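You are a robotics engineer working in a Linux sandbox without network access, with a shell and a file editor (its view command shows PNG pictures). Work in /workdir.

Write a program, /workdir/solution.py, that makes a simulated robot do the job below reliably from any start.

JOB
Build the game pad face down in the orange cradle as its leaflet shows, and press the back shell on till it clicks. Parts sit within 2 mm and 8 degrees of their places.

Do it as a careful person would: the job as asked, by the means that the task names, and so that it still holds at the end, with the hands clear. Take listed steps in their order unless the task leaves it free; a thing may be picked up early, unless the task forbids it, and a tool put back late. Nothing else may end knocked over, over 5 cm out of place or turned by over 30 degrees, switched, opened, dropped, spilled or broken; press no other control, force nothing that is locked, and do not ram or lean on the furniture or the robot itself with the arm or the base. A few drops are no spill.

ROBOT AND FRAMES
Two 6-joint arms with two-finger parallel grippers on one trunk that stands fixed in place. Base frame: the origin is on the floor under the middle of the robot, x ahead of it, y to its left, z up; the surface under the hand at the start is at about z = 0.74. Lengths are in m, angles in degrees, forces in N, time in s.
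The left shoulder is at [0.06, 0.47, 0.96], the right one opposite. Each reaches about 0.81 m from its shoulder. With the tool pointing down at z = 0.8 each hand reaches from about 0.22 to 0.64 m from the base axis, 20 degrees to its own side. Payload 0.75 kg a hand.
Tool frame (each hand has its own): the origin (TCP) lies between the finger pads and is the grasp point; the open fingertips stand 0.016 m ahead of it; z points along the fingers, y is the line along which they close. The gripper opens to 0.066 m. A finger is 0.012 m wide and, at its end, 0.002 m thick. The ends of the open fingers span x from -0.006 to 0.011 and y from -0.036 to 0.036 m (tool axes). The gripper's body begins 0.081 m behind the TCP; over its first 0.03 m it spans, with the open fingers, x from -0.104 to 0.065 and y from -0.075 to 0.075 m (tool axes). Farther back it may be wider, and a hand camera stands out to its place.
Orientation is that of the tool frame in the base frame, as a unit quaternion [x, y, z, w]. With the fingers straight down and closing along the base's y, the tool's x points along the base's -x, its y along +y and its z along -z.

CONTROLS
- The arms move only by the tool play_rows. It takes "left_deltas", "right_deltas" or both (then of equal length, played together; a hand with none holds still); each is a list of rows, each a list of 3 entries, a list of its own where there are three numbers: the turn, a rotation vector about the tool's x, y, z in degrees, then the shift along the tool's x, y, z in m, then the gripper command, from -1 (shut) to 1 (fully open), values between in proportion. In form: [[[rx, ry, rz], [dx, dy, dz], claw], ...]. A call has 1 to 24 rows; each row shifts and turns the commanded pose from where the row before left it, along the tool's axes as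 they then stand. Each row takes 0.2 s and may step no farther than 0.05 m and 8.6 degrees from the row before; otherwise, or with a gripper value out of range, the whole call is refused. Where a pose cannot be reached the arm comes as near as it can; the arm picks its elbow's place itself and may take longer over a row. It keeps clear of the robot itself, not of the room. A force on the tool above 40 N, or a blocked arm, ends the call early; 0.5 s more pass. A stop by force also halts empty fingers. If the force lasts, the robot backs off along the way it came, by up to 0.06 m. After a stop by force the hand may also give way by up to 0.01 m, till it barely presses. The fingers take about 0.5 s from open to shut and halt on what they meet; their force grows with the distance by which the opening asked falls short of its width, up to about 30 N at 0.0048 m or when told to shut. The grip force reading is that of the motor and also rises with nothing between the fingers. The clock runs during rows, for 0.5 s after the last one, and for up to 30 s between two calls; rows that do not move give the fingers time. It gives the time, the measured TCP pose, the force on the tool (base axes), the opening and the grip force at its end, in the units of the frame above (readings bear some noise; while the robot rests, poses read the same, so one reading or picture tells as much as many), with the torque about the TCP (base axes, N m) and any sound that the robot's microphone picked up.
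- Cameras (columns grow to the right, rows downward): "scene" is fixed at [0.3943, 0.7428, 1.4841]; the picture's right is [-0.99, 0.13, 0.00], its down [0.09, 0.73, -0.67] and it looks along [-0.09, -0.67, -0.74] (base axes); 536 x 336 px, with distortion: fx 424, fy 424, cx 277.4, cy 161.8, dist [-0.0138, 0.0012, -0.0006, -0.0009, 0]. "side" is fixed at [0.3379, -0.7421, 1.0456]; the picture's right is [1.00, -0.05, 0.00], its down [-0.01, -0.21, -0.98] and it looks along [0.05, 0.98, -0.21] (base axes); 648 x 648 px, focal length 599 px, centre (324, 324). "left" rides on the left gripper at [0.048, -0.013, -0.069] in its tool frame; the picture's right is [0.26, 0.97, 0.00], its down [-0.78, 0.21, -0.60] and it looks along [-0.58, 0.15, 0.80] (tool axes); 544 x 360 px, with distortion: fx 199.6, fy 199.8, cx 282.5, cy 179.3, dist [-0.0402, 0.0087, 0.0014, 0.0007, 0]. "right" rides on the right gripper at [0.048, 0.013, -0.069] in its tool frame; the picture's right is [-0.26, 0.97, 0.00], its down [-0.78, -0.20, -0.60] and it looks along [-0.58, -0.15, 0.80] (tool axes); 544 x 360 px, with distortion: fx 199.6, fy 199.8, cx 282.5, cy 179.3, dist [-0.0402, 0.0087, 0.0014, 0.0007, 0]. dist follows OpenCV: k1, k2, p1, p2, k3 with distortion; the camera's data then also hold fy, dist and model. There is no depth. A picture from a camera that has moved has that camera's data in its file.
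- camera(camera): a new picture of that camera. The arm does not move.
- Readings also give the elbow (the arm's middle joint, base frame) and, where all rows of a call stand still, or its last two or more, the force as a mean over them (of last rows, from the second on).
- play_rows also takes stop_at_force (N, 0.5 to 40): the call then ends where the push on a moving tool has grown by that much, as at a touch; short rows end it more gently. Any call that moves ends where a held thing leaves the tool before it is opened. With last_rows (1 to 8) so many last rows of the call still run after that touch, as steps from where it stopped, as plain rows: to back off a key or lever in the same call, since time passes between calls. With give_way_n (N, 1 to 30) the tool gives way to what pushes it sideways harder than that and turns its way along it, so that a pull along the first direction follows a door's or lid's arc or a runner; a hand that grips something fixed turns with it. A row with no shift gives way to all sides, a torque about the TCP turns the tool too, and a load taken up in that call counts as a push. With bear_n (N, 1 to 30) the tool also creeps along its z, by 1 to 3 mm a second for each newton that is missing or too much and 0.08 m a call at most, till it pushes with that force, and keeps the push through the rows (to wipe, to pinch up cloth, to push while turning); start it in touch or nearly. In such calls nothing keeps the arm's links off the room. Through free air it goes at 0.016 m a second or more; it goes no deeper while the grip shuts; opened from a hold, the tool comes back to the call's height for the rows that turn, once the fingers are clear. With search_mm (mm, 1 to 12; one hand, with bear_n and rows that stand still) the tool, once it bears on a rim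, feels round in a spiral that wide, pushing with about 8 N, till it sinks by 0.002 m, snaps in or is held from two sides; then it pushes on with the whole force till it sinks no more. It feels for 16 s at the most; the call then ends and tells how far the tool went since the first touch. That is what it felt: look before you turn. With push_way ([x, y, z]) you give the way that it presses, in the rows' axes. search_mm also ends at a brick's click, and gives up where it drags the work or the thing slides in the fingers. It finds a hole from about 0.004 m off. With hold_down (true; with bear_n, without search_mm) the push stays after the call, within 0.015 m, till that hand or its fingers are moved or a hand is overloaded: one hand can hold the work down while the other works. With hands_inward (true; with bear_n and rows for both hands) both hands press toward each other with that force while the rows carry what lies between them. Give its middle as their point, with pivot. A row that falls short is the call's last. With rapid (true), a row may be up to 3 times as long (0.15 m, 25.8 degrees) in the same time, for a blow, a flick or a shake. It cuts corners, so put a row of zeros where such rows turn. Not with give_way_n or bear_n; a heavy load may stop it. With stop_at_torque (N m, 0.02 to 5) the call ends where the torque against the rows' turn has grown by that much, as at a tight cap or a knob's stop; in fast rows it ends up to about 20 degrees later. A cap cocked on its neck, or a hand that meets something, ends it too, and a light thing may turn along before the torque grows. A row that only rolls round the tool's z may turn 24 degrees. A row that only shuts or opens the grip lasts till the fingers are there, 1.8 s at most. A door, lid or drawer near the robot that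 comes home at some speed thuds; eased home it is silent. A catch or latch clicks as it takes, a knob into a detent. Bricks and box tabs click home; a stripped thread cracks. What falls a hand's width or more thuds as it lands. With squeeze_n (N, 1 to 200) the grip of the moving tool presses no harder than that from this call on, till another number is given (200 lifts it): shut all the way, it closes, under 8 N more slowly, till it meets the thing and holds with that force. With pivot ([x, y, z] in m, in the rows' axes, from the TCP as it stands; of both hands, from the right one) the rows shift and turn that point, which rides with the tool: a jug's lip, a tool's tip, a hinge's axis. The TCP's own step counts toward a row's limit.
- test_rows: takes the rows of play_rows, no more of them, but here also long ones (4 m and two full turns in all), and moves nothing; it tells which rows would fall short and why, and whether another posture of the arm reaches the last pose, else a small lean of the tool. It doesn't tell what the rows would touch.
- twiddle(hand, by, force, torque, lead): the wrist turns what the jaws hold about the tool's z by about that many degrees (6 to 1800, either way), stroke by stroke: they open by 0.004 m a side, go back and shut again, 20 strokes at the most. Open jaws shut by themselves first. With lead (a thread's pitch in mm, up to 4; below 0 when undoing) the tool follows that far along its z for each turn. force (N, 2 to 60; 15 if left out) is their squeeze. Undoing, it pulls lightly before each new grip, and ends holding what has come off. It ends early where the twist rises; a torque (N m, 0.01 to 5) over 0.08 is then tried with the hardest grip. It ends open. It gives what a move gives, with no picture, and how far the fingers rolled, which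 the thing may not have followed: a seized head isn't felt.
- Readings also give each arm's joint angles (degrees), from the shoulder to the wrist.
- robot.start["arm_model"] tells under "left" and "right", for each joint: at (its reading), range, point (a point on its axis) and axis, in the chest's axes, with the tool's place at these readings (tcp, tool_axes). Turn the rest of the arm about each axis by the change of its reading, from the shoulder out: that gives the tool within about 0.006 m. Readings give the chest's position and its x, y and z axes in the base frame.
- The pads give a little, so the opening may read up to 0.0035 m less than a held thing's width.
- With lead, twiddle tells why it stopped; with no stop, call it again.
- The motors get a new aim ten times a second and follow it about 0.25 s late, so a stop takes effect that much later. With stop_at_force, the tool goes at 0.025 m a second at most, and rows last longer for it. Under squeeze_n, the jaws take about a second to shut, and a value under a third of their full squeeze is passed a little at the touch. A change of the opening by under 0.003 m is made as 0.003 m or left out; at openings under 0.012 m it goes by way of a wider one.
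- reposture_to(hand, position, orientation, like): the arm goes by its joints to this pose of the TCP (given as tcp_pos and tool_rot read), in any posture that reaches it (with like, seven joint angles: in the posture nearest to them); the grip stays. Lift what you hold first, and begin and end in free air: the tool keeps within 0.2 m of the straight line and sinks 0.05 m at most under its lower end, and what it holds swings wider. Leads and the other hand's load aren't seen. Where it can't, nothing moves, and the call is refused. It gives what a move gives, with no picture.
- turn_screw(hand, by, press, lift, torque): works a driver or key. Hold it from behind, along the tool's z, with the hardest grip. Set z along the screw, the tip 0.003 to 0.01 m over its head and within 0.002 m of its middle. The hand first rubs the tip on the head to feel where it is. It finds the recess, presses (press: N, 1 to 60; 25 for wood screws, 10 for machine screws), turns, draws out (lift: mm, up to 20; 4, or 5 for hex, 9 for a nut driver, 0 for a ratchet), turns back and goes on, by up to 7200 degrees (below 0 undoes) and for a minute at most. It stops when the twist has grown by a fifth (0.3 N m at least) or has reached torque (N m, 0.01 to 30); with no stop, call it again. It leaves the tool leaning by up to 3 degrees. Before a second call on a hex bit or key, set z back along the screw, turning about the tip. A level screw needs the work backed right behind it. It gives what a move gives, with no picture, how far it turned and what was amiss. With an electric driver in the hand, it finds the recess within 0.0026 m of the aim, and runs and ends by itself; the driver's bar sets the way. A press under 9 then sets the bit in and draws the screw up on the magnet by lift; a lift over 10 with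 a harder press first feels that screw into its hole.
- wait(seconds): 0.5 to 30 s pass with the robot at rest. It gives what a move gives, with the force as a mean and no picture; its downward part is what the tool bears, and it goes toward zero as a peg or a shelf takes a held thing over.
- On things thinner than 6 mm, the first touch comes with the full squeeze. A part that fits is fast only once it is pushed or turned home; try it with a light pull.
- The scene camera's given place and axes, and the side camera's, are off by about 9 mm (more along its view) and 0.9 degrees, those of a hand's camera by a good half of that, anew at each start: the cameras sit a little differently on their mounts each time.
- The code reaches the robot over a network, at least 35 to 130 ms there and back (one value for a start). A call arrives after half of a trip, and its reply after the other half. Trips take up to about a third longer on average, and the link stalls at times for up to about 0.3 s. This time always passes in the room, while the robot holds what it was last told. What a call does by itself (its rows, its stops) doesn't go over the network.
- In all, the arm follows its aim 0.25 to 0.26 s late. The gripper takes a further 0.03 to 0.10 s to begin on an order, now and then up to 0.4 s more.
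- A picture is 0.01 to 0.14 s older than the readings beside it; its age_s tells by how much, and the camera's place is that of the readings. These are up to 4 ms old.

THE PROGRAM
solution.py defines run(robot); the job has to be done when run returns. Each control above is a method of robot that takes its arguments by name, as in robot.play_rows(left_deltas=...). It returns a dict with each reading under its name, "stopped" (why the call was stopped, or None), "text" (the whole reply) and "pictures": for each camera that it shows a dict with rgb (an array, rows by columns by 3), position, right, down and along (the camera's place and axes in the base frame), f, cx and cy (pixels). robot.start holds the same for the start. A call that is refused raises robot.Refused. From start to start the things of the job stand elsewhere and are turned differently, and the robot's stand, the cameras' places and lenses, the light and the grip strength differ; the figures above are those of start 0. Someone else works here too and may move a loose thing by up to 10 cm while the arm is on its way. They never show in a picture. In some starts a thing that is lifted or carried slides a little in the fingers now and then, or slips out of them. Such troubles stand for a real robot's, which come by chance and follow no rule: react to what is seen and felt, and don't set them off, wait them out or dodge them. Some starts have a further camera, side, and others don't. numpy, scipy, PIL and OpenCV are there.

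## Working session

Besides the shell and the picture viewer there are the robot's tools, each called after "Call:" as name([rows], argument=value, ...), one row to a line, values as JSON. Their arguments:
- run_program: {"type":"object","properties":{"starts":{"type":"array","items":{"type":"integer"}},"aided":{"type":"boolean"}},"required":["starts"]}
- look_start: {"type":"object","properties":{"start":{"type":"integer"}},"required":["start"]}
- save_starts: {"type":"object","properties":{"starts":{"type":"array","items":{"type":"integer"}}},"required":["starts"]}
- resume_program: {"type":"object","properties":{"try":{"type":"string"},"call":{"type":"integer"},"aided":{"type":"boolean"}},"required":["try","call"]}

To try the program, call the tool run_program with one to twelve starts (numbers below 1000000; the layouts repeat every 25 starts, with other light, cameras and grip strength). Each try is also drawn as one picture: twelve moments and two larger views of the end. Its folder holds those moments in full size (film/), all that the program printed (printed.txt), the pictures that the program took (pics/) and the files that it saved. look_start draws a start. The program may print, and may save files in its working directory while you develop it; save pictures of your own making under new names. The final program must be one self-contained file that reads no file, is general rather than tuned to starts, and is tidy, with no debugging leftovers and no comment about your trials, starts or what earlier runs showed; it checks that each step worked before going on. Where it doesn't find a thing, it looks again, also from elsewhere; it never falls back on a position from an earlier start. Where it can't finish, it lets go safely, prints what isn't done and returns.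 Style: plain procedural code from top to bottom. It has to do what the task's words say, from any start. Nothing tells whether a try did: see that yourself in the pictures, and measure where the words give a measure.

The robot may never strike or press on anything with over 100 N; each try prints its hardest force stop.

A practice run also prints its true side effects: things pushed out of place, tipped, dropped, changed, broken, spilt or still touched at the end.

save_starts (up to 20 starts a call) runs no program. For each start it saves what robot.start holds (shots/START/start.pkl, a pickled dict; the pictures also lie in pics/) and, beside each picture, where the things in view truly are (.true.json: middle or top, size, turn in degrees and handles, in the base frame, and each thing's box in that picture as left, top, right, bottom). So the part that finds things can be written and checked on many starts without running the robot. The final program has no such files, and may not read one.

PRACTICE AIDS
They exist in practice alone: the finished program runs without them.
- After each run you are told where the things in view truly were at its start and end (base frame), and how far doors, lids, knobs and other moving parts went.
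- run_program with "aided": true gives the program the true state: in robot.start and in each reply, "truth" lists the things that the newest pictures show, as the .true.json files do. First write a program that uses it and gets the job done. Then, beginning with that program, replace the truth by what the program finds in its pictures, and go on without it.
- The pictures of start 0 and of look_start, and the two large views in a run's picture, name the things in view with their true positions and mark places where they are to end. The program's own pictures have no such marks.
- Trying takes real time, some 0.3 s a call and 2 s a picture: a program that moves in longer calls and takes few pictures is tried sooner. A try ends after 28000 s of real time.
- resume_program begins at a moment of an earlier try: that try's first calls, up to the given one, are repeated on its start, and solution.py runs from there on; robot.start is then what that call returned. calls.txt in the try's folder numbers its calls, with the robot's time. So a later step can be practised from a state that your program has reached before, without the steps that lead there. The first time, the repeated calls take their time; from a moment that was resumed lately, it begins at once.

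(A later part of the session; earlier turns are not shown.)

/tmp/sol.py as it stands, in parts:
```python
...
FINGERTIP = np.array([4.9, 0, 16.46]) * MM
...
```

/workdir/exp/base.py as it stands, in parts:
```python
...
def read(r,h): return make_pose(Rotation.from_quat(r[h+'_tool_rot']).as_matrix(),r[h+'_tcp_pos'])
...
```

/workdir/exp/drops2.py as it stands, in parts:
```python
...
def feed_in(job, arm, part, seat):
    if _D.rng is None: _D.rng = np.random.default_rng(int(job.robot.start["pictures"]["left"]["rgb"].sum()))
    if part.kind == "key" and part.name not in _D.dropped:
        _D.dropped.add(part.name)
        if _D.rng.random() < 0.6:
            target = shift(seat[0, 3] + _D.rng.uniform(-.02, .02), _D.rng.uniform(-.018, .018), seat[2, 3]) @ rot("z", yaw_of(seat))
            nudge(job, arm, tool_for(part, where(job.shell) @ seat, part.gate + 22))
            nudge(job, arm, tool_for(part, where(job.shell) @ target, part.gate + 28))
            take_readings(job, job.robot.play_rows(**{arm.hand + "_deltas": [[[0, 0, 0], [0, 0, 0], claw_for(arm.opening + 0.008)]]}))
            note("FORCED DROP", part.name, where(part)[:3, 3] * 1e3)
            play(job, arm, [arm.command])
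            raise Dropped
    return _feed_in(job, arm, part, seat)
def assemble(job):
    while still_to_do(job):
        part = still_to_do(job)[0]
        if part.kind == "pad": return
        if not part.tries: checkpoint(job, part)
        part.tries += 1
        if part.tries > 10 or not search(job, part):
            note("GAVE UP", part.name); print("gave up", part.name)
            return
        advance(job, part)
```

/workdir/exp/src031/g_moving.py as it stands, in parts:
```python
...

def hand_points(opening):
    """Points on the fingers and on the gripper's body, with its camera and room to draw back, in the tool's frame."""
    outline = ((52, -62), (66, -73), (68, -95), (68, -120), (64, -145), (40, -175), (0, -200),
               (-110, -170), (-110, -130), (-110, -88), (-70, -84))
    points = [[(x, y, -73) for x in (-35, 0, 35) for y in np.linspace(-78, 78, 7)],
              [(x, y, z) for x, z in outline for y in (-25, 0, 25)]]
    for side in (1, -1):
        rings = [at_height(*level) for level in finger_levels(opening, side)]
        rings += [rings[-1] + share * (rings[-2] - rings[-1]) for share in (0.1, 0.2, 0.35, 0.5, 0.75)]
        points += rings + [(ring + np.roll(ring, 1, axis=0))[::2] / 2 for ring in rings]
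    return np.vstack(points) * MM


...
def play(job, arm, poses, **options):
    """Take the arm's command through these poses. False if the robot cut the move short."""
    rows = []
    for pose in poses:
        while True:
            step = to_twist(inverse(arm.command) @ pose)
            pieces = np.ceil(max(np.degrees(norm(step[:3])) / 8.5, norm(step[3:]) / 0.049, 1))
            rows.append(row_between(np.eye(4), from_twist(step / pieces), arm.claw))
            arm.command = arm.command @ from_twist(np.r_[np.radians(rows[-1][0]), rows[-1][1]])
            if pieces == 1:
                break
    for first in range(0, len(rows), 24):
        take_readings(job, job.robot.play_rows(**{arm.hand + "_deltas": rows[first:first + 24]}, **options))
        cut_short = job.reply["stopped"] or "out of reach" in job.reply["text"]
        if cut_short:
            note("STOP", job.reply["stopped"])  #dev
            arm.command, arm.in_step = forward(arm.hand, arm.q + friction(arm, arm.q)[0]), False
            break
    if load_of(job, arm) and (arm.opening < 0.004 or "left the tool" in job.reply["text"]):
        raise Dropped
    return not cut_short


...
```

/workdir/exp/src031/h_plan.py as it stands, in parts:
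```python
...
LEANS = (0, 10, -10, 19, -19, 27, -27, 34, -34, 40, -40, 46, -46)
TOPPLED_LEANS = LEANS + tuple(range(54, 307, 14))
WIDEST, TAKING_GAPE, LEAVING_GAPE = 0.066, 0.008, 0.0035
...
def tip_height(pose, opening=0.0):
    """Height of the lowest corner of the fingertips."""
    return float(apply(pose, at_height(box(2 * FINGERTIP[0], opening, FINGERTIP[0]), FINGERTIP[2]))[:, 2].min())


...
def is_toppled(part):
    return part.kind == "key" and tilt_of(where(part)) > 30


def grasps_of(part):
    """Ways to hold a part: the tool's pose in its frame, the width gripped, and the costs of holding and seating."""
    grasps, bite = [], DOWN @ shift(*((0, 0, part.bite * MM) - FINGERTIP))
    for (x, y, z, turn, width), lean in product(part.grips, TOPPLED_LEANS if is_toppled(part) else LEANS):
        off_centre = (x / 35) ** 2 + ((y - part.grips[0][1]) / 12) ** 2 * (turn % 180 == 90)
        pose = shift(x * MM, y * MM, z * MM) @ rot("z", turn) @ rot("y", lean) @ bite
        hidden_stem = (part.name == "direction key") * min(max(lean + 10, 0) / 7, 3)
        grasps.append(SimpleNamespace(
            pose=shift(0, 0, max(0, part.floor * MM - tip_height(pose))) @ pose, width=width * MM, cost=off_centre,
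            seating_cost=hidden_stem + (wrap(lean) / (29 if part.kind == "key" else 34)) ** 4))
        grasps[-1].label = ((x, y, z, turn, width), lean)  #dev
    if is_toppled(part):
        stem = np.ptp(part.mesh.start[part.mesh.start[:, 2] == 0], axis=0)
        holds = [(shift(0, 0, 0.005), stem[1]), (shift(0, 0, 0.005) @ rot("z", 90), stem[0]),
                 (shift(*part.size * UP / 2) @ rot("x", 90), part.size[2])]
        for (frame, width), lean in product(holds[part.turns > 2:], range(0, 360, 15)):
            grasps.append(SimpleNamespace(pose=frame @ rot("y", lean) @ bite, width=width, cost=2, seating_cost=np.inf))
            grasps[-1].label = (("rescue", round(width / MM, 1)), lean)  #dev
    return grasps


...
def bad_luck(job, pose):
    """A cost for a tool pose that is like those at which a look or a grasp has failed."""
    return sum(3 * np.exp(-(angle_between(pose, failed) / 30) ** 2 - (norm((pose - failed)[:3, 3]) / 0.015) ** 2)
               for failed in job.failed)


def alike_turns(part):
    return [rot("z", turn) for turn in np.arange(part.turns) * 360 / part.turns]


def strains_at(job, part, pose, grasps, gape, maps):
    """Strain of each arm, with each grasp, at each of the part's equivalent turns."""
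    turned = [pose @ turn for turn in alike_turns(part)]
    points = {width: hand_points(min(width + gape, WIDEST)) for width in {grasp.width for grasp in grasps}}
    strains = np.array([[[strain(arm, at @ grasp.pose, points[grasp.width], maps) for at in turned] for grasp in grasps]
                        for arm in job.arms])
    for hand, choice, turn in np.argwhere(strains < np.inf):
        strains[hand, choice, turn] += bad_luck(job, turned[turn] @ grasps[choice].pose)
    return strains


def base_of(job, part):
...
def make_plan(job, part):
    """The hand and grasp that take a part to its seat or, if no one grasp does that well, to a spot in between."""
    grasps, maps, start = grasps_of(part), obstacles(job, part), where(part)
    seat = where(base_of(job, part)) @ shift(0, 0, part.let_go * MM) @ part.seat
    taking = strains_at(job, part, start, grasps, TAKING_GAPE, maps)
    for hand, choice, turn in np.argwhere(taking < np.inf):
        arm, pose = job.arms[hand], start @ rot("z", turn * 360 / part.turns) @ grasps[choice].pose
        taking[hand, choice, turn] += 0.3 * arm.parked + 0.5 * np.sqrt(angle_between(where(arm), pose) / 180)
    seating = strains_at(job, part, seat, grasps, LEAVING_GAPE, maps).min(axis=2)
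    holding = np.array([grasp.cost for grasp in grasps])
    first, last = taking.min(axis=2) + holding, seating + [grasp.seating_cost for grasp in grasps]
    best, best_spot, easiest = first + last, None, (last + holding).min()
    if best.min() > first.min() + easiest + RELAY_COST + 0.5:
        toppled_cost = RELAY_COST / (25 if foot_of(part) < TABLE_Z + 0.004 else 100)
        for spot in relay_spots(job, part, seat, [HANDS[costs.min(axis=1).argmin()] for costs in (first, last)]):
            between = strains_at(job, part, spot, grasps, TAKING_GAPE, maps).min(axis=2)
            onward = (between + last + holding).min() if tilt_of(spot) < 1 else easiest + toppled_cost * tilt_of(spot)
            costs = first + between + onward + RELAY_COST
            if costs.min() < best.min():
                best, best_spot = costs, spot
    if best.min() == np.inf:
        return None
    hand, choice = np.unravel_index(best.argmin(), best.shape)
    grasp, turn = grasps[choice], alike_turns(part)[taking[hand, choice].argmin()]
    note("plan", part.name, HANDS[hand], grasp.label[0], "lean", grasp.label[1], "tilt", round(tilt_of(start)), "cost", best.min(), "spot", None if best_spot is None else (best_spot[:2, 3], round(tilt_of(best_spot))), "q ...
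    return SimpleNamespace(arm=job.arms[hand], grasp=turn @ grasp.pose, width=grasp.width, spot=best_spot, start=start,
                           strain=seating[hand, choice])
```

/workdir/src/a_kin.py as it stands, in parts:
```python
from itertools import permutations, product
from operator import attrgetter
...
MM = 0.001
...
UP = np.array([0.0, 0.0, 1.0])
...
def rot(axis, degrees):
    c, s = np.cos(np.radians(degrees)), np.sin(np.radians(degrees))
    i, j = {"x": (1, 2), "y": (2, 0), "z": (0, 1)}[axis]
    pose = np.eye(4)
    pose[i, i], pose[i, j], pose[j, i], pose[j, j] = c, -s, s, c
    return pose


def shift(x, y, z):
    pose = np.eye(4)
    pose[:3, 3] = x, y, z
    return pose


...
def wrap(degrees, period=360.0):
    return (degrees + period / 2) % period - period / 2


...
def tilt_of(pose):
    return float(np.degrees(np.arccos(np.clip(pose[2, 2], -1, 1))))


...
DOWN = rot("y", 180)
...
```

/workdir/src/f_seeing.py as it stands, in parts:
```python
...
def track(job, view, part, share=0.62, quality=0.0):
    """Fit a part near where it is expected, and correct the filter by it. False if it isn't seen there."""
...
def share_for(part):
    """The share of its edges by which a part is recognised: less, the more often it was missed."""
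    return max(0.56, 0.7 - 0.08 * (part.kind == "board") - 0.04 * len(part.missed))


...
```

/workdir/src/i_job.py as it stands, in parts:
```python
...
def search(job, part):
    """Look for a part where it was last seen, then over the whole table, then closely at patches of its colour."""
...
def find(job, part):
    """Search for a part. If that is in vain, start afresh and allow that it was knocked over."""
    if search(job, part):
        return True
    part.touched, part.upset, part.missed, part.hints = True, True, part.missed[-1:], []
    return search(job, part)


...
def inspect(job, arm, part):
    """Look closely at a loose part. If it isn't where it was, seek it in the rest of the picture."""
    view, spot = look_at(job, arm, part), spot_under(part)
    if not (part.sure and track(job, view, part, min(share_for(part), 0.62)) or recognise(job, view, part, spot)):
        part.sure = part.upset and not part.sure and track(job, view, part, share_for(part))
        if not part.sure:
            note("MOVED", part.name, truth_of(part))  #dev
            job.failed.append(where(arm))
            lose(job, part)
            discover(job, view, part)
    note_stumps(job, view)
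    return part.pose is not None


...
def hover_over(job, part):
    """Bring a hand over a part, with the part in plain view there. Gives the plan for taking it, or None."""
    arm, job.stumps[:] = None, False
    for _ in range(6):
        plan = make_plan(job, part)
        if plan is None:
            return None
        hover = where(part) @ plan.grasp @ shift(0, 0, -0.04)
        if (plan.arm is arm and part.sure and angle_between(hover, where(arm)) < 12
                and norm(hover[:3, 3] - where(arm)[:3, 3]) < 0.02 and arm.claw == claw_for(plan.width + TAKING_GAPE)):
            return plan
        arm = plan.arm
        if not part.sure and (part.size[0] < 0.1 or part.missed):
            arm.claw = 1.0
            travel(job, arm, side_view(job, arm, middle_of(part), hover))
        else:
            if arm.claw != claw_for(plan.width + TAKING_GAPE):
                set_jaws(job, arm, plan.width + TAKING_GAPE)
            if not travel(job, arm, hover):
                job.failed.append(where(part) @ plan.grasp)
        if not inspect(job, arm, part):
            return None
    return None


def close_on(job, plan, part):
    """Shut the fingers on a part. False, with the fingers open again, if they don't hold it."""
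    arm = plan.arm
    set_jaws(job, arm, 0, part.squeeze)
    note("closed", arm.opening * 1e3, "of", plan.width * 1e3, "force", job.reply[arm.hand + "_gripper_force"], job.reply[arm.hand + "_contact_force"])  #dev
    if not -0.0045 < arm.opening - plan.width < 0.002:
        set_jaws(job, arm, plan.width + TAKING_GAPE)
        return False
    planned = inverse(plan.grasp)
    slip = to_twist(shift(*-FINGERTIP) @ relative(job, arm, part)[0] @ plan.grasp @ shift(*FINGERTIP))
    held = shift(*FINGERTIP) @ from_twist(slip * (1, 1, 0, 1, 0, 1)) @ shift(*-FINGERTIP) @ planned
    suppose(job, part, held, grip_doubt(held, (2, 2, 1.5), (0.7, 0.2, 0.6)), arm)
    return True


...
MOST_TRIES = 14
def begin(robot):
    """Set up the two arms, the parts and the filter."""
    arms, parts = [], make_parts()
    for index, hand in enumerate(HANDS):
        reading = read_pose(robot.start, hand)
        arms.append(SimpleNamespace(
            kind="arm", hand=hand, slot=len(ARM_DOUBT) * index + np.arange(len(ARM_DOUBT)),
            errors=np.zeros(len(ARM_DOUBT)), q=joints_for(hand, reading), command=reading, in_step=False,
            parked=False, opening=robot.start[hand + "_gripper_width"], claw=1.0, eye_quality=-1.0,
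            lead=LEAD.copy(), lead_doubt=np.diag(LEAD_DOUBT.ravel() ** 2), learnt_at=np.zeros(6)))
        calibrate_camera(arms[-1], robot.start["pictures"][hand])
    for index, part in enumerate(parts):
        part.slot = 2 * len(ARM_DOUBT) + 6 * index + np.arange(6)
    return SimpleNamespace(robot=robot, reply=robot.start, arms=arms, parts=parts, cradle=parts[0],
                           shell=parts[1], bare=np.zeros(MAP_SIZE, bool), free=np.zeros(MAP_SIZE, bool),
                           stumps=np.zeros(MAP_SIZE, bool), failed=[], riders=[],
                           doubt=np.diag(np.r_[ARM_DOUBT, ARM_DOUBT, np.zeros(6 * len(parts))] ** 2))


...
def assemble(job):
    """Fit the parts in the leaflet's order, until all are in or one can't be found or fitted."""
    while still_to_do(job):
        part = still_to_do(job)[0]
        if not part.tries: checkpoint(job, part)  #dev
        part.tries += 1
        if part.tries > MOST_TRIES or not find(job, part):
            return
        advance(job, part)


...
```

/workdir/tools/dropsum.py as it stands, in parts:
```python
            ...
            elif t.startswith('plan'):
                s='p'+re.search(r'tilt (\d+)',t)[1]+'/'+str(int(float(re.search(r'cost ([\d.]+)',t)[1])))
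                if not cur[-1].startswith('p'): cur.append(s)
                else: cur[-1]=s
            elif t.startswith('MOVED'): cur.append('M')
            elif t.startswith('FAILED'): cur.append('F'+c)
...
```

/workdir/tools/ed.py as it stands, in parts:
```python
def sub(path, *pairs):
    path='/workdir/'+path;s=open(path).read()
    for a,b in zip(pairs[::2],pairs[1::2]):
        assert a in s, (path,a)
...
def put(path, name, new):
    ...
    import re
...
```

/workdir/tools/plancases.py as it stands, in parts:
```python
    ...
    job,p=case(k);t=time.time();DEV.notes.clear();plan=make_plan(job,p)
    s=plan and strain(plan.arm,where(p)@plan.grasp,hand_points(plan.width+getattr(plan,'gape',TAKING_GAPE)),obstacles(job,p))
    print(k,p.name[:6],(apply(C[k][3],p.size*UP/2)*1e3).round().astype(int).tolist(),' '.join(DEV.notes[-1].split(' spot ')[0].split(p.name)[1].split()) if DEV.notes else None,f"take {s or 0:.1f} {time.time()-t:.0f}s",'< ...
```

```bash
cd /workdir && export OMP_NUM_THREADS=1 OPENBLAS_NUM_THREADS=1; python - <<'EOF'
exec(open('/workdir/tools/ed.py').read())
put('src/h_plan.py','grasps_of','''
def make_grasp(pose, width, cost, seating_cost=np.inf, gape=TAKING_GAPE):
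    """The tool's pose in a part's frame, the width gripped, the costs, and how much wider the fingers open."""
    return SimpleNamespace(pose=pose, width=width, cost=cost, seating_cost=seating_cost, gape=gape)


def biting(depth):
    """The tool pose whose fingertips have come from above and passed the origin by this much."""
    return DOWN @ shift(*depth * UP - FINGERTIP)


def usual_grasps(part):
    grasps = []
    for (x, y, z, turn, width), lean in product(part.grips, TOPPLED_LEANS if is_toppled(part) else LEANS):
        off_centre = (x / 35) ** 2 + ((y - part.grips[0][1]) / 12) ** 2 * (turn % 180 == 90)
        pose = shift(x * MM, y * MM, z * MM) @ rot("z", turn) @ rot("y", lean) @ biting(part.bite * MM)
        hidden_stem = (part.name == "direction key") * min(max(lean + 10, 0) / 7, 3)
        grasps.append(make_grasp(shift(0, 0, max(0, part.floor * MM - tip_height(pose))) @ pose, width * MM, off_centre,
                                 hidden_stem + (wrap(lean) / (29 if part.kind == "key" else 34)) ** 4))
    return grasps


def grasps_of(part):
    """Ways to hold a part. A toppled key may also be taken by its stem, by its ends or by the rim of its flange,
    and one that lies in a tight place with the fingers less deep and less wide."""
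    grasps, rims = usual_grasps(part), []
    if is_toppled(part):
        stem = np.ptp(part.mesh.start[part.mesh.start[:, 2] == 0], axis=0)
        for (turn, width), lean in product([(0, stem[1]), (90, stem[0])][part.turns > 2:], range(0, 360, 15)):
            grasps.append(make_grasp(shift(0, 0, 0.005) @ rot("z", turn) @ rot("y", lean) @ biting(0.0035), width, 2))
        for side, lean in product((90, -90), range(0, 360 // part.turns, 15)):
            edgewise = rot("x", side) @ rot("y", lean)
            grasps.append(make_grasp(shift(*part.size * UP / 2) @ edgewise @ biting(0.0035), part.size[2], 2))
            pinch = edgewise @ biting(0.0025 - np.max(part.mesh.start @ edgewise[:3, 2]))
            rims.append(make_grasp(shift(0, 0, part.size[2] - MM) @ pinch, 2 * MM, 7, gape=0.005))
    tight = [make_grasp(grasp.pose @ shift(0, 0, -0.002), grasp.width, grasp.cost + 3, grasp.seating_cost, 0.004)
             for grasp in grasps if part.kind == "key" and part.upset]
    return grasps + tight + rims
''')
put('src/h_plan.py','strains_at','''
def strains_at(job, part, pose, grasps, gape, maps):
    """Strain of each arm, with each grasp, at each of the part's equivalent turns."""
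    turned, strains = pose @ np.array(alike_turns(part)), np.full((2, len(grasps), part.turns), np.inf)
    for choice, grasp in enumerate(grasps):
        points, tools = hand_points(min(grasp.width + min(gape, grasp.gape), WIDEST)), turned @ grasp.pose
        for turn in np.flatnonzero(tools[:, 2, 2] < -0.3):
            strains[:, choice, turn] = [strain(arm, tools[turn], points, maps) for arm in job.arms]
            strains[:, choice, turn] += bad_luck(job, tools[turn])
    return strains
''')
sub('src/h_plan.py','grasp.label[0], "lean", grasp.label[1],','f"w{grasp.width*1e3:.1f} g{grasp.gape*1e3:.0f} c{grasp.cost:.1f}", "lean", round(tilt_of(DOWN @ grasp.pose)),',
'''width=grasp.width, spot=best_spot, start=start,
                           strain=''','''width=grasp.width, gape=grasp.width + grasp.gape,
                           spot=best_spot, start=start, strain=''')
sub('src/h_plan.py','gape=grasp.width + grasp.gape','opening=grasp.width + grasp.gape')
sub('src/i_job.py','plan.width + TAKING_GAPE','plan.opening',
'''    if not -0.0045 < arm.opening - plan.width < 0.002:
''','''    arm.empty_at = min(0.004, plan.width / 5)
    if not max(plan.width - 0.0045, arm.empty_at) < arm.opening < plan.width + 0.002:
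''','''    if not (part.sure and track(job, view, part, min(share_for(part), 0.62)) or''','''    share = 0.45 if part.upset and part.kind == "key" else min(share_for(part), 0.62)
    if not (part.sure and track(job, view, part, share) or''')
sub('src/g_moving.py','arm.opening < 0.004 or','arm.opening < arm.empty_at or','def hand_points(opening):','@cache\ndef hand_points(opening):')
sub('src/a_kin.py','from itertools','from functools import cache\nfrom itertools')
sub('tools/plancases.py',"plan.width+getattr(plan,'gape',TAKING_GAPE)","plan.opening")
EOF
timeout 570 python tools/plancases.py | cut -c1-110 | paste - - 
```

```text
0 second [7, 15, 10] left w11.4 g8 c2.0 lean 165 tilt 177 cost 12.11 take 1.1 2s 	1 orange [-54, -8, 13] left w15.0 g8 c0.0 lean 34 tilt 40 cost 3.32 take 0.3 1s 
2 teal b [-73, -8, 10] left w2.0 g5 c7.0 lean 90 tilt 82 cost 14.93 take 1.6 6s 	3 second [0, 18, 9] right w9.4 g4 c3.0 lean 46 tilt 83 cost 34.05 take 22.6 1s <<<
4 orange [-72, -7, 10] left w2.0 g5 c7.0 lean 90 tilt 80 cost 14.78 take 1.5 6s 	5 teal b [-17, 10, 10] left w14.4 g4 c5.0 lean 90 tilt 82 cost 12.79 take 1.4 6s 
6 second [1, 4, 11] right w5.2 g8 c2.0 lean 165 tilt 178 cost 11.20 take 0.1 2s 	7 orange [-34, 12, 13] right w15.0 g8 c0.0 lean 34 tilt 43 cost 3.72 take 0.5 0s 
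8 teal b [15, 12, 11] right w15.0 g8 c0.0 lean 10 tilt 3 cost 0.85 take 0.1 0s 	9 second [1, 8, 7] right w11.4 g4 c5.0 lean 105 tilt 86 cost 12.91 take 1.6 1s 
10 direct [45, 6, 17] right w30.0 g8 c0.0 lean 19 tilt 52 cost 1.63 take 0.8 0s 	11 orange [-72, -11, 11] left w15.0 g8 c0.0 lean 19 tilt 4 cost 1.89 take 0.9 0s 
12 teal b [-70, 16, 11] left w15.0 g4 c3.0 lean 19 tilt 5 cost 6.11 take 1.3 0s 	13 direct [67, -6, 21] left w30.0 g8 c0.0 lean 138 tilt 113 cost 10.83 take 2.0 4s 
14 teal b [-30, 4, 17] left w11.1 g8 c2.0 lean 135 tilt 179 cost 10.50 take 1.3 7s 	15 white  [45, 0, 3] left w15.0 g4 c3.0 lean 27 tilt 5 cost 6.41 take 1.9 0s 
16 direct [31, 5, 16] right w30.0 g8 c0.0 lean 152 tilt 177 cost 11.03 take 1.4 5s 	17 orange [-35, 7, 12] right w15.0 g8 c0.0 lean 27 tilt 47 cost 2.61 take 0.4 0s 
18 teal b [2, 6, 10] right w15.0 g8 c0.0 lean 19 tilt 1 cost 1.21 take 0.2 0s 	19 white  [-52, 7, 14] right w11.5 g8 c2.0 lean 120 tilt 96 cost 10.37 take 0.8 6s 
20 direct [37, 3, 17] right w30.0 g8 c0.0 lean 27 tilt 1 cost 2.35 take 0.5 0s 	21 orange [-35, -5, 14] left w15.0 g8 c0.0 lean 82 tilt 106 cost 8.91 take 1.9 5s 
22 teal b [-1, 6, 11] left w11.1 g8 c2.0 lean 150 tilt 178 cost 11.24 take 1.1 7s 	23 white  [-71, 16, 11] left w15.0 g8 c0.0 lean 10 tilt 0 cost 1.44 take 1.0 0s 
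24 second [1, 7, 8] right w13.8 g4 c5.0 lean 90 tilt 86 cost 14.32 take 2.5 1s 	25 direct [33, -6, 16] right w30.0 g8 c0.0 lean 10 tilt 2 cost 0.53 take 0.0 0s 
26 orange [-57, -8, 13] left w15.0 g8 c0.0 lean 27 tilt 52 cost 4.23 take 2.6 0s 	27 teal b [67, -5, 13] right w15.0 g8 c0.0 lean 27 tilt 51 cost 4.41 take 2.5 0s 
28 second [3, 4, 7] right w2.0 g5 c7.0 lean 90 tilt 85 cost 13.53 take 0.2 2s 	29 direct [46, 0, 13] right w30.0 g8 c0.0 lean 10 tilt 36 cost 0.82 take 0.6 0s 
30 orange [-68, -6, 13] right w11.1 g4 c5.0 lean 120 tilt 114 cost 13.35 take 1.9 5s 	31 teal b [-31, -8, 14] right w11.1 g8 c2.0 lean 105 tilt 106 cost 8.23 take 0.0 5s 
32 first  [-11, -78, -5] left w11.4 g8 c2.0 lean 150 tilt 178 cost 23.05 take 1.4 1s 	33 direct [19, 10, 14] left w30.0 g8 c0.0 lean 19 tilt 15 cost 1.20 take 0.3 0s 
34 orange [-63, -6, 17] left w11.1 g8 c2.0 lean 150 tilt 180 cost 10.43 take 0.6 6s 	35 teal b [9, -11, 16] left w15.0 g8 c0.0 lean 27 tilt 17 cost 1.67 take 0.1 0s 
36 direct [64, -11, 19] right w25.3 g8 c2.0 lean 150 tilt 158 cost 10.56 take 0.3 5s 	37 orange [-51, 5, 16] right w15.0 g8 c0.0 lean 96 tilt 82 cost 7.47 take 0.4 5s 
38 teal b [-22, 2, 13] right w11.1 g8 c2.0 lean 90 tilt 113 cost 9.53 take 0.4 5s 	39 white  [54, 16, 15] right w15.0 g8 c0.0 lean 19 tilt 72 cost 4.49 take 3.5 0s 
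40 orange [-72, -10, 11] left w15.0 g8 c0.0 lean 0 tilt 3 cost 1.00 take 0.6 0s 	41 teal b [-15, 16, 9] right w15.0 g4 c3.0 lean 46 tilt 81 cost 11.50 take 3.4 5s 
42 white  [-3, 3, 13] left w14.4 g8 c2.0 lean 90 tilt 102 cost 10.06 take 0.6 5s 	
```

```bash
cd /workdir && export OMP_NUM_THREADS=1 OPENBLAS_NUM_THREADS=1; python - <<'EOF'
exec(open('/workdir/tools/ed.py').read())
sub('src/i_job.py','claw=1.0, eye_quality=-1.0,','claw=1.0, empty_at=0.0, eye_quality=-1.0,')
sub('exp/drops2.py','part.tries > 10 or not search(job, part)','part.tries > MOST_TRIES or not find(job, part)','_D.rng.random() < 0.6','_D.rng.random() < 0.7')
sub('tools/dropsum.py',"s='p'+re","s='p'+re.search(r' (w\\S+ g\\d)',t)[1].replace(' ','')+'t'+re","elif t.startswith('MOVED')","elif t.startswith('LOCATE'): cur.append('L'+c)\n            elif t.startswith('MOVED')","[:260]","[:300]")
EOF
python tools/build.py exp/drops2.py
```

```text
2152 lines
```

Call:
run_program(starts=[400,401,402,403,404,405,406,407,408,409], aided=true)

```text
start 400: the program ran to its end; ended at 510 s after 319 calls; force stops 0; side effects: none; picture: runs/032_start400/film.png
truly, at the start (base frame, m): front shell middle [0.373, 0.131, 0.752], turned -89.0 degrees; direction key middle [0.48, 0.376, 0.747], turned 54.0 degrees; pad button middle [0.243, 0.045, 0.747], turned 41.0 degrees; pad button middle [0.535, 0.14, 0.747], turned -109.0 degrees; pad button middle [0.576, -0.074, 0.747], turned 21.0 degrees; pad button middle [0.291, -0.179, 0.747], turned 47.0 degrees; menu key middle [0.542, -0.031, 0.747], turned 83.0 degrees; menu key middle [0.336, 0.267, 0.747], turned 60.0 degrees; direction contact pad middle [0.382, 0.313, 0.742], turned -91.0 degrees; button contact pad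 middle [0.254, 0.179, 0.748], turned -77.0 degrees; menu contact pad middle [0.304, 0.068, 0.742], turned -69.0 degrees; pad circuit board middle [0.275, -0.066, 0.753], turned -83.0 degrees; back shell middle [0.375, -0.085, 0.748], turned -76.0 degrees; pink cloth middle [0.466, 0.483, 0.759], its own corners [[0.438, 0.445, 0.741], [0.393, 0.515, 0.76], [0.396, 0.458, 0.757], [0.597, 0.42, 0.757]], 23% lying open; clock oscillator middle [0.415, -0.275, 0.751], turned -90.0 degrees; program chip middle [0.47, -0.275, 0.749], turned -90.0 degrees
truly, at the end (base frame, m): front shell middle [0.463, 0.035, 0.763], turned -90.0 degrees; direction key middle [0.463, -0.01, 0.755], turned -90.0 degrees; pad button middle [0.47, 0.086, 0.765], turned 136.0 degrees; pad button middle [0.473, 0.07, 0.755], turned 32.0 degrees; pad button middle [0.453, 0.09, 0.755], turned -179.0 degrees; pad button middle [0.453, 0.07, 0.755], turned 178.0 degrees; menu key middle [0.452, 0.044, 0.755], turned 89.0 degrees; menu key middle [0.452, 0.026, 0.755], turned -90.0 degrees; direction contact pad middle [0.382, 0.313, 0.742], turned -91.0 degrees; button contact pad middle [0.254, 0.179, 0.748], turned -77.0 degrees; menu contact pad middle [0.304, 0.068, 0.742], turned -69.0 degrees; pad circuit board middle [0.275, -0.066, 0.753], turned -83.0 degrees; back shell middle [0.375, -0.085, 0.748], turned -76.0 degrees; memory module middle [0.36, -0.435, 0.757], turned -90.0 degrees; memory module middle [0.415, -0.435, 0.757], turned -90.0 degrees; relay middle [0.415, -0.34, 0.758], turned -90.0 degrees
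The game pad is not finished. Not fitted: menu contact pad, direction contact pad, button contact pad, circuit board, back shell

start 401: the program ran to its end; ended at 1145 s after 704 calls; force stops 0; side effects: none; picture: runs/032_start401/film.png
truly, at the start (base frame, m): front shell middle [0.358, 0.082, 0.752], turned -96.0 degrees; direction key middle [0.479, 0.237, 0.747], turned -80.0 degrees; pad button middle [0.227, -0.079, 0.747], turned 67.0 degrees; pad button middle [0.455, 0.12, 0.747], turned -156.0 degrees; pad button middle [0.354, -0.24, 0.747], turned 46.0 degrees; pad button middle [0.513, -0.125, 0.747], turned -52.0 degrees; menu key middle [0.323, 0.219, 0.747], turned 103.0 degrees; menu key middle [0.557, 0.007, 0.747], turned 53.0 degrees; direction contact pad middle [0.263, 0.099, 0.75], turned -70.0 degrees; button contact pad middle [0.279, 0.027, 0.75], turned -87.0 degrees; menu contact pad middle [0.247, -0.031, 0.742], turned -111.0 degrees; pad circuit board middle [0.265, -0.186, 0.753], turned -73.0 degrees; back shell middle [0.358, -0.111, 0.748], turned 88.0 degrees; pink cloth middle [0.466, 0.383, 0.759], its own corners [[0.438, 0.345, 0.741], [0.393, 0.415, 0.76], [0.396, 0.358, 0.757], [0.597, 0.32, 0.757]], 23% lying open; clock oscillator middle [0.415, -0.375, 0.751], turned -90.0 degrees; program chip middle [0.47, -0.375, 0.749], turned -90.0 degrees
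truly, at the end (base frame, m): front shell middle [0.463, -0.065, 0.763], turned -90.0 degrees; direction key middle [0.462, -0.11, 0.755], turned 0.0 degrees; pad button middle [0.472, -0.01, 0.755], turned 124.0 degrees; pad button middle [0.473, -0.03, 0.755], turned -96.0 degrees; pad button middle [0.453, -0.01, 0.755], turned -61.0 degrees; pad button middle [0.453, -0.03, 0.755], turned -107.0 degrees; menu key middle [0.451, -0.075, 0.755], turned 90.0 degrees; menu key middle [0.452, -0.056, 0.755], turned 90.0 degrees; direction contact pad middle [0.263, 0.099, 0.75], turned -70.0 degrees; button contact pad middle [0.279, 0.027, 0.75], turned -87.0 degrees; menu contact pad middle [0.247, -0.031, 0.742], turned -111.0 degrees; pad circuit board middle [0.265, -0.186, 0.753], turned -73.0 degrees; back shell middle [0.358, -0.111, 0.748], turned 88.0 degrees; relay middle [0.415, -0.44, 0.758], turned -90.0 degrees; memory module middle [0.36, -0.535, 0.757], turned -90.0 degrees; clock oscillator middle [0.415, -0.375, 0.751], turned -90.0 degrees
The game pad is not finished. Not fitted: menu contact pad, direction contact pad, button contact pad, circuit board, back shell

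start 402: the program ran to its end; ended at 1036 s after 613 calls; force stops 0; side effects: none; picture: runs/032_start402/film.png
truly, at the start (base frame, m): front shell middle [0.391, 0.059, 0.752], turned -91.0 degrees; direction key middle [0.294, 0.199, 0.747], turned 86.0 degrees; pad button middle [0.283, -0.276, 0.747], turned -124.0 degrees; pad button middle [0.571, -0.028, 0.747], turned 9.0 degrees; pad button middle [0.332, 0.135, 0.747], turned -47.0 degrees; pad button middle [0.547, 0.04, 0.747], turned 56.0 degrees; menu key middle [0.496, 0.182, 0.747], turned -68.0 degrees; menu key middle [0.367, 0.17, 0.747], turned 17.0 degrees; direction contact pad middle [0.278, 0.1, 0.75], turned -80.0 degrees; button contact pad middle [0.261, 0.032, 0.75], turned -102.0 degrees; menu contact pad middle [0.323, 0.041, 0.742], turned -94.0 degrees; pad circuit board middle [0.278, -0.161, 0.753], turned -95.0 degrees; back shell middle [0.362, -0.204, 0.748], turned -85.0 degrees; clock oscillator middle [0.415, -0.375, 0.751], turned -90.0 degrees; pink cloth middle [0.466, 0.383, 0.759], its own corners [[0.438, 0.344, 0.741], [0.393, 0.415, 0.76], [0.396, 0.357, 0.757], [0.597, 0.319, 0.757]], 23% lying open; program chip middle [0.47, -0.375, 0.749], turned -90.0 degrees
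truly, at the end (base frame, m): front shell middle [0.463, -0.065, 0.763], turned -90.0 degrees; direction key middle [0.462, -0.109, 0.755], turned 90.0 degrees; pad button middle [0.473, -0.009, 0.755], turned -35.0 degrees; pad button middle [0.473, -0.029, 0.755], turned -141.0 degrees; pad button middle [0.453, -0.009, 0.755], turned -37.0 degrees; pad button middle [0.453, -0.03, 0.755], turned 74.0 degrees; menu key middle [0.451, -0.074, 0.755], turned -90.0 degrees; menu key middle [0.451, -0.055, 0.755], turned 90.0 degrees; direction contact pad middle [0.278, 0.1, 0.75], turned -80.0 degrees; button contact pad middle [0.261, 0.032, 0.75], turned -102.0 degrees; menu contact pad middle [0.323, 0.041, 0.742], turned -94.0 degrees; pad circuit board middle [0.278, -0.161, 0.753], turned -95.0 degrees; back shell middle [0.362, -0.204, 0.748], turned -85.0 degrees; relay middle [0.415, -0.44, 0.758], turned -90.0 degrees; memory module middle [0.36, -0.535, 0.757], turned -90.0 degrees; clock oscillator middle [0.415, -0.375, 0.751], turned -90.0 degrees
The game pad is not finished. Not fitted: menu contact pad, direction contact pad, button contact pad, circuit board, back shell

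start 403: the program ran to its end; ended at 1232 s after 730 calls; force stops 2, the hardest at 44 N; side effects: none; picture: runs/032_start403/film.png
truly, at the start (base frame, m): front shell middle [0.437, 0.163, 0.752], turned -103.0 degrees; direction key middle [0.592, -0.025, 0.747], turned 121.0 degrees; pad button middle [0.28, 0.04, 0.747], turned 29.0 degrees; pad button middle [0.445, -0.175, 0.747], turned -163.0 degrees; pad button middle [0.612, 0.033, 0.747], turned 21.0 degrees; pad button middle [0.59, 0.114, 0.747], turned -19.0 degrees; menu key middle [0.563, -0.112, 0.747], turned 34.0 degrees; menu key middle [0.536, 0.183, 0.747], turned -168.0 degrees; direction contact pad middle [0.301, 0.25, 0.742], turned -77.0 degrees; button contact pad middle [0.335, 0.178, 0.748], turned -105.0 degrees; menu contact pad middle [0.336, 0.071, 0.748], turned -96.0 degrees; pad circuit board middle [0.311, -0.062, 0.753], turned -88.0 degrees; back shell middle [0.401, -0.061, 0.748], turned -84.0 degrees; clock oscillator middle [0.465, -0.275, 0.751], turned -90.0 degrees; relay middle [0.465, -0.34, 0.758], turned -90.0 degrees; program chip middle [0.52, -0.275, 0.749], turned -90.0 degrees
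truly, at the end (base frame, m): front shell middle [0.513, 0.035, 0.763], turned -90.0 degrees; direction key middle [0.512, -0.01, 0.755], turned 90.0 degrees; pad button middle [0.523, 0.09, 0.755], turned 153.0 degrees; pad button middle [0.523, 0.07, 0.755], turned 130.0 degrees; pad button middle [0.503, 0.09, 0.755], turned 85.0 degrees; pad button middle [0.503, 0.07, 0.755], turned -4.0 degrees; menu key middle [0.502, 0.045, 0.755], turned -90.0 degrees; menu key middle [0.502, 0.026, 0.755], turned 90.0 degrees; direction contact pad middle [0.301, 0.25, 0.742], turned -77.0 degrees; button contact pad middle [0.335, 0.178, 0.748], turned -105.0 degrees; menu contact pad middle [0.336, 0.071, 0.748], turned -96.0 degrees; pad circuit board middle [0.311, -0.062, 0.753], turned -88.0 degrees; back shell middle [0.401, -0.061, 0.748], turned -84.0 degrees; memory module middle [0.41, -0.435, 0.757], turned -90.0 degrees; memory module middle [0.465, -0.435, 0.757], turned -90.0 degrees; relay middle [0.465, -0.34, 0.758], turned -90.0 degrees
The game pad is not finished. Not fitted: menu contact pad, direction contact pad, button contact pad, circuit board, back shell

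start 404: the program ran to its end; ended at 1478 s after 799 calls; force stops 0; side effects: none; picture: runs/032_start404/film.png
truly, at the start (base frame, m): front shell middle [0.443, 0.17, 0.752], turned -94.0 degrees; direction key middle [0.614, -0.145, 0.747], turned 80.0 degrees; pad button middle [0.557, -0.231, 0.747], turned -65.0 degrees; pad button middle [0.605, -0.05, 0.747], turned 147.0 degrees; pad button middle [0.39, -0.282, 0.747], turned -73.0 degrees; pad button middle [0.541, 0.094, 0.747], turned -74.0 degrees; menu key middle [0.279, 0.11, 0.747], turned -136.0 degrees; menu key middle [0.628, 0.13, 0.747], turned 43.0 degrees; direction contact pad middle [0.356, 0.125, 0.746], turned -73.0 degrees; button contact pad middle [0.326, 0.035, 0.75], turned -71.0 degrees; menu contact pad middle [0.418, -0.013, 0.742], turned -66.0 degrees; pad circuit board middle [0.305, -0.166, 0.753], turned -97.0 degrees; back shell middle [0.42, -0.14, 0.748], turned -79.0 degrees; pink cloth middle [0.516, 0.383, 0.759], its own corners [[0.488, 0.344, 0.741], [0.443, 0.415, 0.76], [0.446, 0.357, 0.757], [0.647, 0.319, 0.757]], 23% lying open; contact cleaner can middle [0.333, 0.615, 0.792], turned -90.0 degrees
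truly, at the end (base frame, m): front shell middle [0.513, -0.065, 0.763], turned -90.0 degrees; direction key middle [0.512, -0.11, 0.755], turned 90.0 degrees; pad button middle [0.522, -0.01, 0.755], turned -10.0 degrees; pad button middle [0.523, -0.03, 0.755], turned -167.0 degrees; pad button middle [0.502, -0.01, 0.755], turned -5.0 degrees; pad button middle [0.503, -0.03, 0.755], turned 74.0 degrees; menu key middle [0.502, -0.056, 0.755], turned 90.0 degrees; menu key middle [0.501, -0.075, 0.755], turned -90.0 degrees; direction contact pad middle [0.356, 0.125, 0.746], turned -73.0 degrees; button contact pad middle [0.326, 0.035, 0.75], turned -71.0 degrees; menu contact pad middle [0.418, -0.013, 0.742], turned -66.0 degrees; pad circuit board middle [0.304, -0.166, 0.752], turned -97.0 degrees; back shell middle [0.419, -0.14, 0.748], turned -79.0 degrees; contact cleaner can middle [0.333, 0.615, 0.792], turned -90.0 degrees; memory module middle [0.41, -0.535, 0.757], turned -90.0 degrees; relay middle [0.465, -0.44, 0.758], turned -90.0 degrees
The game pad is not finished. Not fitted: menu contact pad, direction contact pad, button contact pad, circuit board, back shell

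start 405: the program ran to its end; ended at 504 s after 302 calls; force stops 0; side effects: none; picture: runs/032_start405/film.png
truly, at the start (base frame, m): front shell middle [0.408, 0.095, 0.752], turned -88.0 degrees; direction key middle [0.511, 0.219, 0.747], turned 161.0 degrees; pad button middle [0.478, 0.159, 0.747], turned 6.0 degrees; pad button middle [0.347, -0.184, 0.747], turned -23.0 degrees; pad button middle [0.588, -0.01, 0.747], turned 59.0 degrees; pad button middle [0.62, -0.046, 0.747], turned 71.0 degrees; menu key middle [0.346, 0.267, 0.747], turned 76.0 degrees; menu key middle [0.481, 0.277, 0.747], turned 54.0 degrees; direction contact pad middle [0.324, 0.215, 0.749], turned -88.0 degrees; button contact pad middle [0.414, 0.223, 0.742], turned -84.0 degrees; menu contact pad middle [0.321, 0.12, 0.75], turned -64.0 degrees; pad circuit board middle [0.321, -0.061, 0.753], turned -97.0 degrees; back shell middle [0.428, -0.117, 0.748], turned -87.0 degrees; clock oscillator middle [0.465, -0.275, 0.751], turned -90.0 degrees; program chip middle [0.52, -0.275, 0.749], turned -90.0 degrees; relay middle [0.465, -0.34, 0.758], turned -90.0 degrees
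truly, at the end (base frame, m): front shell middle [0.513, 0.035, 0.763], turned -90.0 degrees; direction key middle [0.511, 0.219, 0.747], turned 161.0 degrees; pad button middle [0.478, 0.159, 0.747], turned 6.0 degrees; pad button middle [0.347, -0.184, 0.747], turned -23.0 degrees; pad button middle [0.588, -0.01, 0.747], turned 59.0 degrees; pad button middle [0.62, -0.046, 0.747], turned 71.0 degrees; menu key middle [0.346, 0.267, 0.747], turned 76.0 degrees; menu key middle [0.493, 0.021, 0.761], turned -90.0 degrees; direction contact pad middle [0.324, 0.215, 0.749], turned -88.0 degrees; button contact pad middle [0.414, 0.223, 0.742], turned -84.0 degrees; menu contact pad middle [0.321, 0.12, 0.75], turned -64.0 degrees; pad circuit board middle [0.321, -0.061, 0.753], turned -97.0 degrees; back shell middle [0.428, -0.117, 0.748], turned -87.0 degrees; memory module middle [0.41, -0.435, 0.757], turned -90.0 degrees; memory module middle [0.465, -0.435, 0.757], turned -90.0 degrees; relay middle [0.465, -0.34, 0.758], turned -90.0 degrees
gave up first menu key
The game pad is not finished. Not fitted: first menu key, second menu key, direction key, orange button, teal button, white button, purple button, menu contact pad, direction contact pad, button contact pad, circuit board, back shell

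start 406: the program ran to its end; ended at 1248 s after 561 calls; force stops 0; side effects: none; picture: runs/032_start406/film.png
truly, at the start (base frame, m): front shell middle [0.535, 0.232, 0.752], turned 21.0 degrees; direction key middle [0.468, 0.078, 0.747], turned -91.0 degrees; pad button middle [0.383, -0.275, 0.747], turned 61.0 degrees; pad button middle [0.54, -0.142, 0.747], turned 48.0 degrees; pad button middle [0.578, -0.097, 0.747], turned 46.0 degrees; pad button middle [0.225, -0.093, 0.747], turned 88.0 degrees; menu key middle [0.224, 0.028, 0.747], turned -74.0 degrees; menu key middle [0.537, -0.003, 0.747], turned -136.0 degrees; direction contact pad middle [0.369, 0.004, 0.742], turned -74.0 degrees; button contact pad middle [0.297, 0.027, 0.748], turned -95.0 degrees; menu contact pad middle [0.254, -0.037, 0.747], turned -100.0 degrees; pad circuit board middle [0.274, -0.167, 0.753], turned -89.0 degrees; back shell middle [0.362, -0.127, 0.748], turned -76.0 degrees; clock oscillator middle [0.415, -0.375, 0.751], turned -90.0 degrees; program chip middle [0.47, -0.375, 0.749], turned -90.0 degrees; relay middle [0.415, -0.44, 0.758], turned -90.0 degrees
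truly, at the end (base frame, m): front shell middle [0.463, -0.065, 0.763], turned -90.0 degrees; direction key middle [0.454, -0.128, 0.767], turned 69.0 degrees; pad button middle [0.383, -0.275, 0.747], turned 61.0 degrees; pad button middle [0.54, -0.142, 0.747], turned 48.0 degrees; pad button middle [0.578, -0.097, 0.747], turned 46.0 degrees; pad button middle [0.225, -0.093, 0.747], turned 88.0 degrees; menu key middle [0.452, -0.074, 0.755], turned -89.0 degrees; menu key middle [0.453, -0.055, 0.755], turned 90.0 degrees; direction contact pad middle [0.369, 0.004, 0.742], turned -74.0 degrees; button contact pad middle [0.298, 0.027, 0.748], turned -95.0 degrees; menu contact pad middle [0.254, -0.037, 0.747], turned -100.0 degrees; pad circuit board middle [0.274, -0.167, 0.753], turned -89.0 degrees; back shell middle [0.362, -0.127, 0.748], turned -76.0 degrees; relay middle [0.415, -0.44, 0.758], turned -90.0 degrees; clock oscillator middle [0.415, -0.375, 0.751], turned -90.0 degrees; memory module middle [0.36, -0.535, 0.757], turned -90.0 degrees
gave up direction key
The game pad is not finished. Not fitted: direction key, orange button, teal button, white button, purple button, menu contact pad, direction contact pad, button contact pad, circuit board, back shell

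start 407: the program ran to its end; ended at 764 s after 501 calls; force stops 0; side effects: none; picture: runs/032_start407/film.png
truly, at the start (base frame, m): front shell middle [0.351, 0.159, 0.752], turned 19.0 degrees; direction key middle [0.486, -0.361, 0.747], turned -176.0 degrees; pad button middle [0.209, -0.279, 0.747], turned 162.0 degrees; pad button middle [0.566, -0.163, 0.747], turned -123.0 degrees; pad button middle [0.311, -0.388, 0.747], turned -110.0 degrees; pad button middle [0.583, -0.205, 0.747], turned 19.0 degrees; menu key middle [0.463, 0.038, 0.747], turned 32.0 degrees; menu key middle [0.56, -0.11, 0.747], turned -171.0 degrees; direction contact pad middle [0.357, -0.013, 0.742], turned -128.0 degrees; button contact pad middle [0.359, -0.115, 0.742], turned -96.0 degrees; menu contact pad middle [0.261, -0.094, 0.748], turned -93.0 degrees; pad circuit board middle [0.258, -0.282, 0.753], turned -91.0 degrees; back shell middle [0.346, -0.256, 0.748], turned 94.0 degrees; pink cloth middle [0.466, 0.283, 0.759], its own corners [[0.438, 0.245, 0.741], [0.393, 0.315, 0.76], [0.396, 0.258, 0.757], [0.597, 0.22, 0.757]], 23% lying open; clock oscillator middle [0.415, -0.475, 0.751], turned -90.0 degrees; program chip middle [0.47, -0.475, 0.749], turned -90.0 degrees
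truly, at the end (base frame, m): front shell middle [0.463, -0.165, 0.763], turned -90.0 degrees; direction key middle [0.463, -0.21, 0.755], turned -90.0 degrees; pad button middle [0.473, -0.11, 0.755], turned 177.0 degrees; pad button middle [0.473, -0.13, 0.755], turned -164.0 degrees; pad button middle [0.453, -0.11, 0.755], turned -31.0 degrees; pad button middle [0.454, -0.13, 0.755], turned 33.0 degrees; menu key middle [0.452, -0.175, 0.755], turned -90.0 degrees; menu key middle [0.452, -0.156, 0.755], turned 90.0 degrees; direction contact pad middle [0.357, -0.013, 0.742], turned -128.0 degrees; button contact pad middle [0.359, -0.115, 0.742], turned -96.0 degrees; menu contact pad middle [0.261, -0.094, 0.748], turned -93.0 degrees; pad circuit board middle [0.258, -0.282, 0.753], turned -91.0 degrees; back shell middle [0.346, -0.256, 0.748], turned 94.0 degrees; contact cleaner can middle [0.283, 0.515, 0.792], turned -90.0 degrees; grease pot middle [0.283, 0.577, 0.765], turned -90.0 degrees; clock oscillator middle [0.415, -0.475, 0.751], turned -90.0 degrees
The game pad is not finished. Not fitted: menu contact pad, direction contact pad, button contact pad, circuit board, back shell

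start 408: the program ran to its end; ended at 970 s after 611 calls; force stops 0; side effects: none; picture: runs/032_start408/film.png
truly, at the start (base frame, m): front shell middle [0.357, 0.136, 0.752], turned -90.0 degrees; direction key middle [0.225, 0.027, 0.747], turned -83.0 degrees; pad button middle [0.411, -0.103, 0.747], turned -120.0 degrees; pad button middle [0.49, 0.28, 0.747], turned -167.0 degrees; pad button middle [0.433, -0.179, 0.747], turned 5.0 degrees; pad button middle [0.545, -0.111, 0.747], turned -160.0 degrees; menu key middle [0.469, -0.096, 0.747], turned 31.0 degrees; menu key middle [0.504, 0.165, 0.747], turned -179.0 degrees; direction contact pad middle [0.311, 0.295, 0.742], turned -118.0 degrees; button contact pad middle [0.263, 0.14, 0.749], turned -94.0 degrees; menu contact pad middle [0.278, 0.07, 0.749], turned -96.0 degrees; pad circuit board middle [0.281, -0.08, 0.753], turned -91.0 degrees; back shell middle [0.353, -0.065, 0.748], turned -90.0 degrees; clock oscillator middle [0.415, -0.275, 0.751], turned -90.0 degrees; program chip middle [0.47, -0.275, 0.749], turned -90.0 degrees; relay middle [0.415, -0.34, 0.758], turned -90.0 degrees
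truly, at the end (base frame, m): front shell middle [0.463, 0.035, 0.763], turned -90.0 degrees; direction key middle [0.464, -0.01, 0.755], turned -180.0 degrees; pad button middle [0.473, 0.09, 0.755], turned -153.0 degrees; pad button middle [0.473, 0.07, 0.755], turned -128.0 degrees; pad button middle [0.453, 0.091, 0.755], turned 176.0 degrees; pad button middle [0.454, 0.07, 0.755], turned 40.0 degrees; menu key middle [0.452, 0.045, 0.755], turned 90.0 degrees; menu key middle [0.452, 0.026, 0.755], turned -90.0 degrees; direction contact pad middle [0.311, 0.295, 0.742], turned -118.0 degrees; button contact pad middle [0.263, 0.14, 0.749], turned -94.0 degrees; menu contact pad middle [0.278, 0.071, 0.749], turned -97.0 degrees; pad circuit board middle [0.281, -0.08, 0.753], turned -91.0 degrees; back shell middle [0.353, -0.065, 0.748], turned -90.0 degrees; memory module middle [0.36, -0.435, 0.757], turned -90.0 degrees; memory module middle [0.415, -0.435, 0.757], turned -90.0 degrees; relay middle [0.415, -0.34, 0.758], turned -90.0 degrees
The game pad is not finished. Not fitted: menu contact pad, direction contact pad, button contact pad, circuit board, back shell

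start 409: the program ran to its end; ended at 1405 s after 680 calls; force stops 0; side effects: none; picture: runs/032_start409/film.png
truly, at the start (base frame, m): front shell middle [0.431, 0.213, 0.752], turned -134.0 degrees; direction key middle [0.569, 0.162, 0.747], turned 116.0 degrees; pad button middle [0.342, -0.074, 0.747], turned 4.0 degrees; pad button middle [0.577, 0.045, 0.747], turned 65.0 degrees; pad button middle [0.561, -0.104, 0.747], turned -88.0 degrees; pad button middle [0.542, -0.265, 0.747], turned -11.0 degrees; menu key middle [0.602, 0.229, 0.747], turned 141.0 degrees; menu key middle [0.495, -0.207, 0.747], turned -45.0 degrees; direction contact pad middle [0.365, 0.057, 0.742], turned -116.0 degrees; button contact pad middle [0.293, 0.099, 0.748], turned -89.0 degrees; menu contact pad middle [0.26, -0.011, 0.742], turned -82.0 degrees; pad circuit board middle [0.246, -0.161, 0.75], turned -90.0 degrees; back shell middle [0.35, -0.2, 0.748], turned -96.0 degrees; clock oscillator middle [0.415, -0.375, 0.751], turned -90.0 degrees; program chip middle [0.47, -0.375, 0.749], turned -90.0 degrees; pink cloth middle [0.466, 0.383, 0.759], its own corners [[0.438, 0.344, 0.741], [0.393, 0.415, 0.76], [0.396, 0.357, 0.757], [0.597, 0.319, 0.757]], 23% lying open
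truly, at the end (base frame, m): front shell middle [0.463, -0.065, 0.763], turned -90.0 degrees; direction key middle [0.463, -0.11, 0.755], turned 180.0 degrees; pad button middle [0.473, -0.01, 0.755], turned 54.0 degrees; pad button middle [0.298, 0.001, 0.747], turned -47.0 degrees; pad button middle [0.549, -0.111, 0.748], turned -102.0 degrees; pad button middle [0.542, -0.265, 0.747], turned -11.0 degrees; menu key middle [0.452, -0.074, 0.755], turned 90.0 degrees; menu key middle [0.452, -0.055, 0.755], turned 90.0 degrees; direction contact pad middle [0.364, 0.055, 0.742], turned -120.0 degrees; button contact pad middle [0.293, 0.099, 0.748], turned -89.0 degrees; menu contact pad middle [0.26, -0.011, 0.742], turned -82.0 degrees; pad circuit board middle [0.246, -0.161, 0.75], turned -90.0 degrees; back shell middle [0.349, -0.203, 0.748], turned -96.0 degrees; relay middle [0.415, -0.44, 0.758], turned -90.0 degrees; memory module middle [0.36, -0.535, 0.757], turned -90.0 degrees; clock oscillator middle [0.415, -0.375, 0.751], turned -90.0 degrees
gave up teal button
The game pad is not finished. Not fitted: teal button, white button, purple button, menu contact pad, direction contact pad, button contact pad, circuit board, back shell
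```

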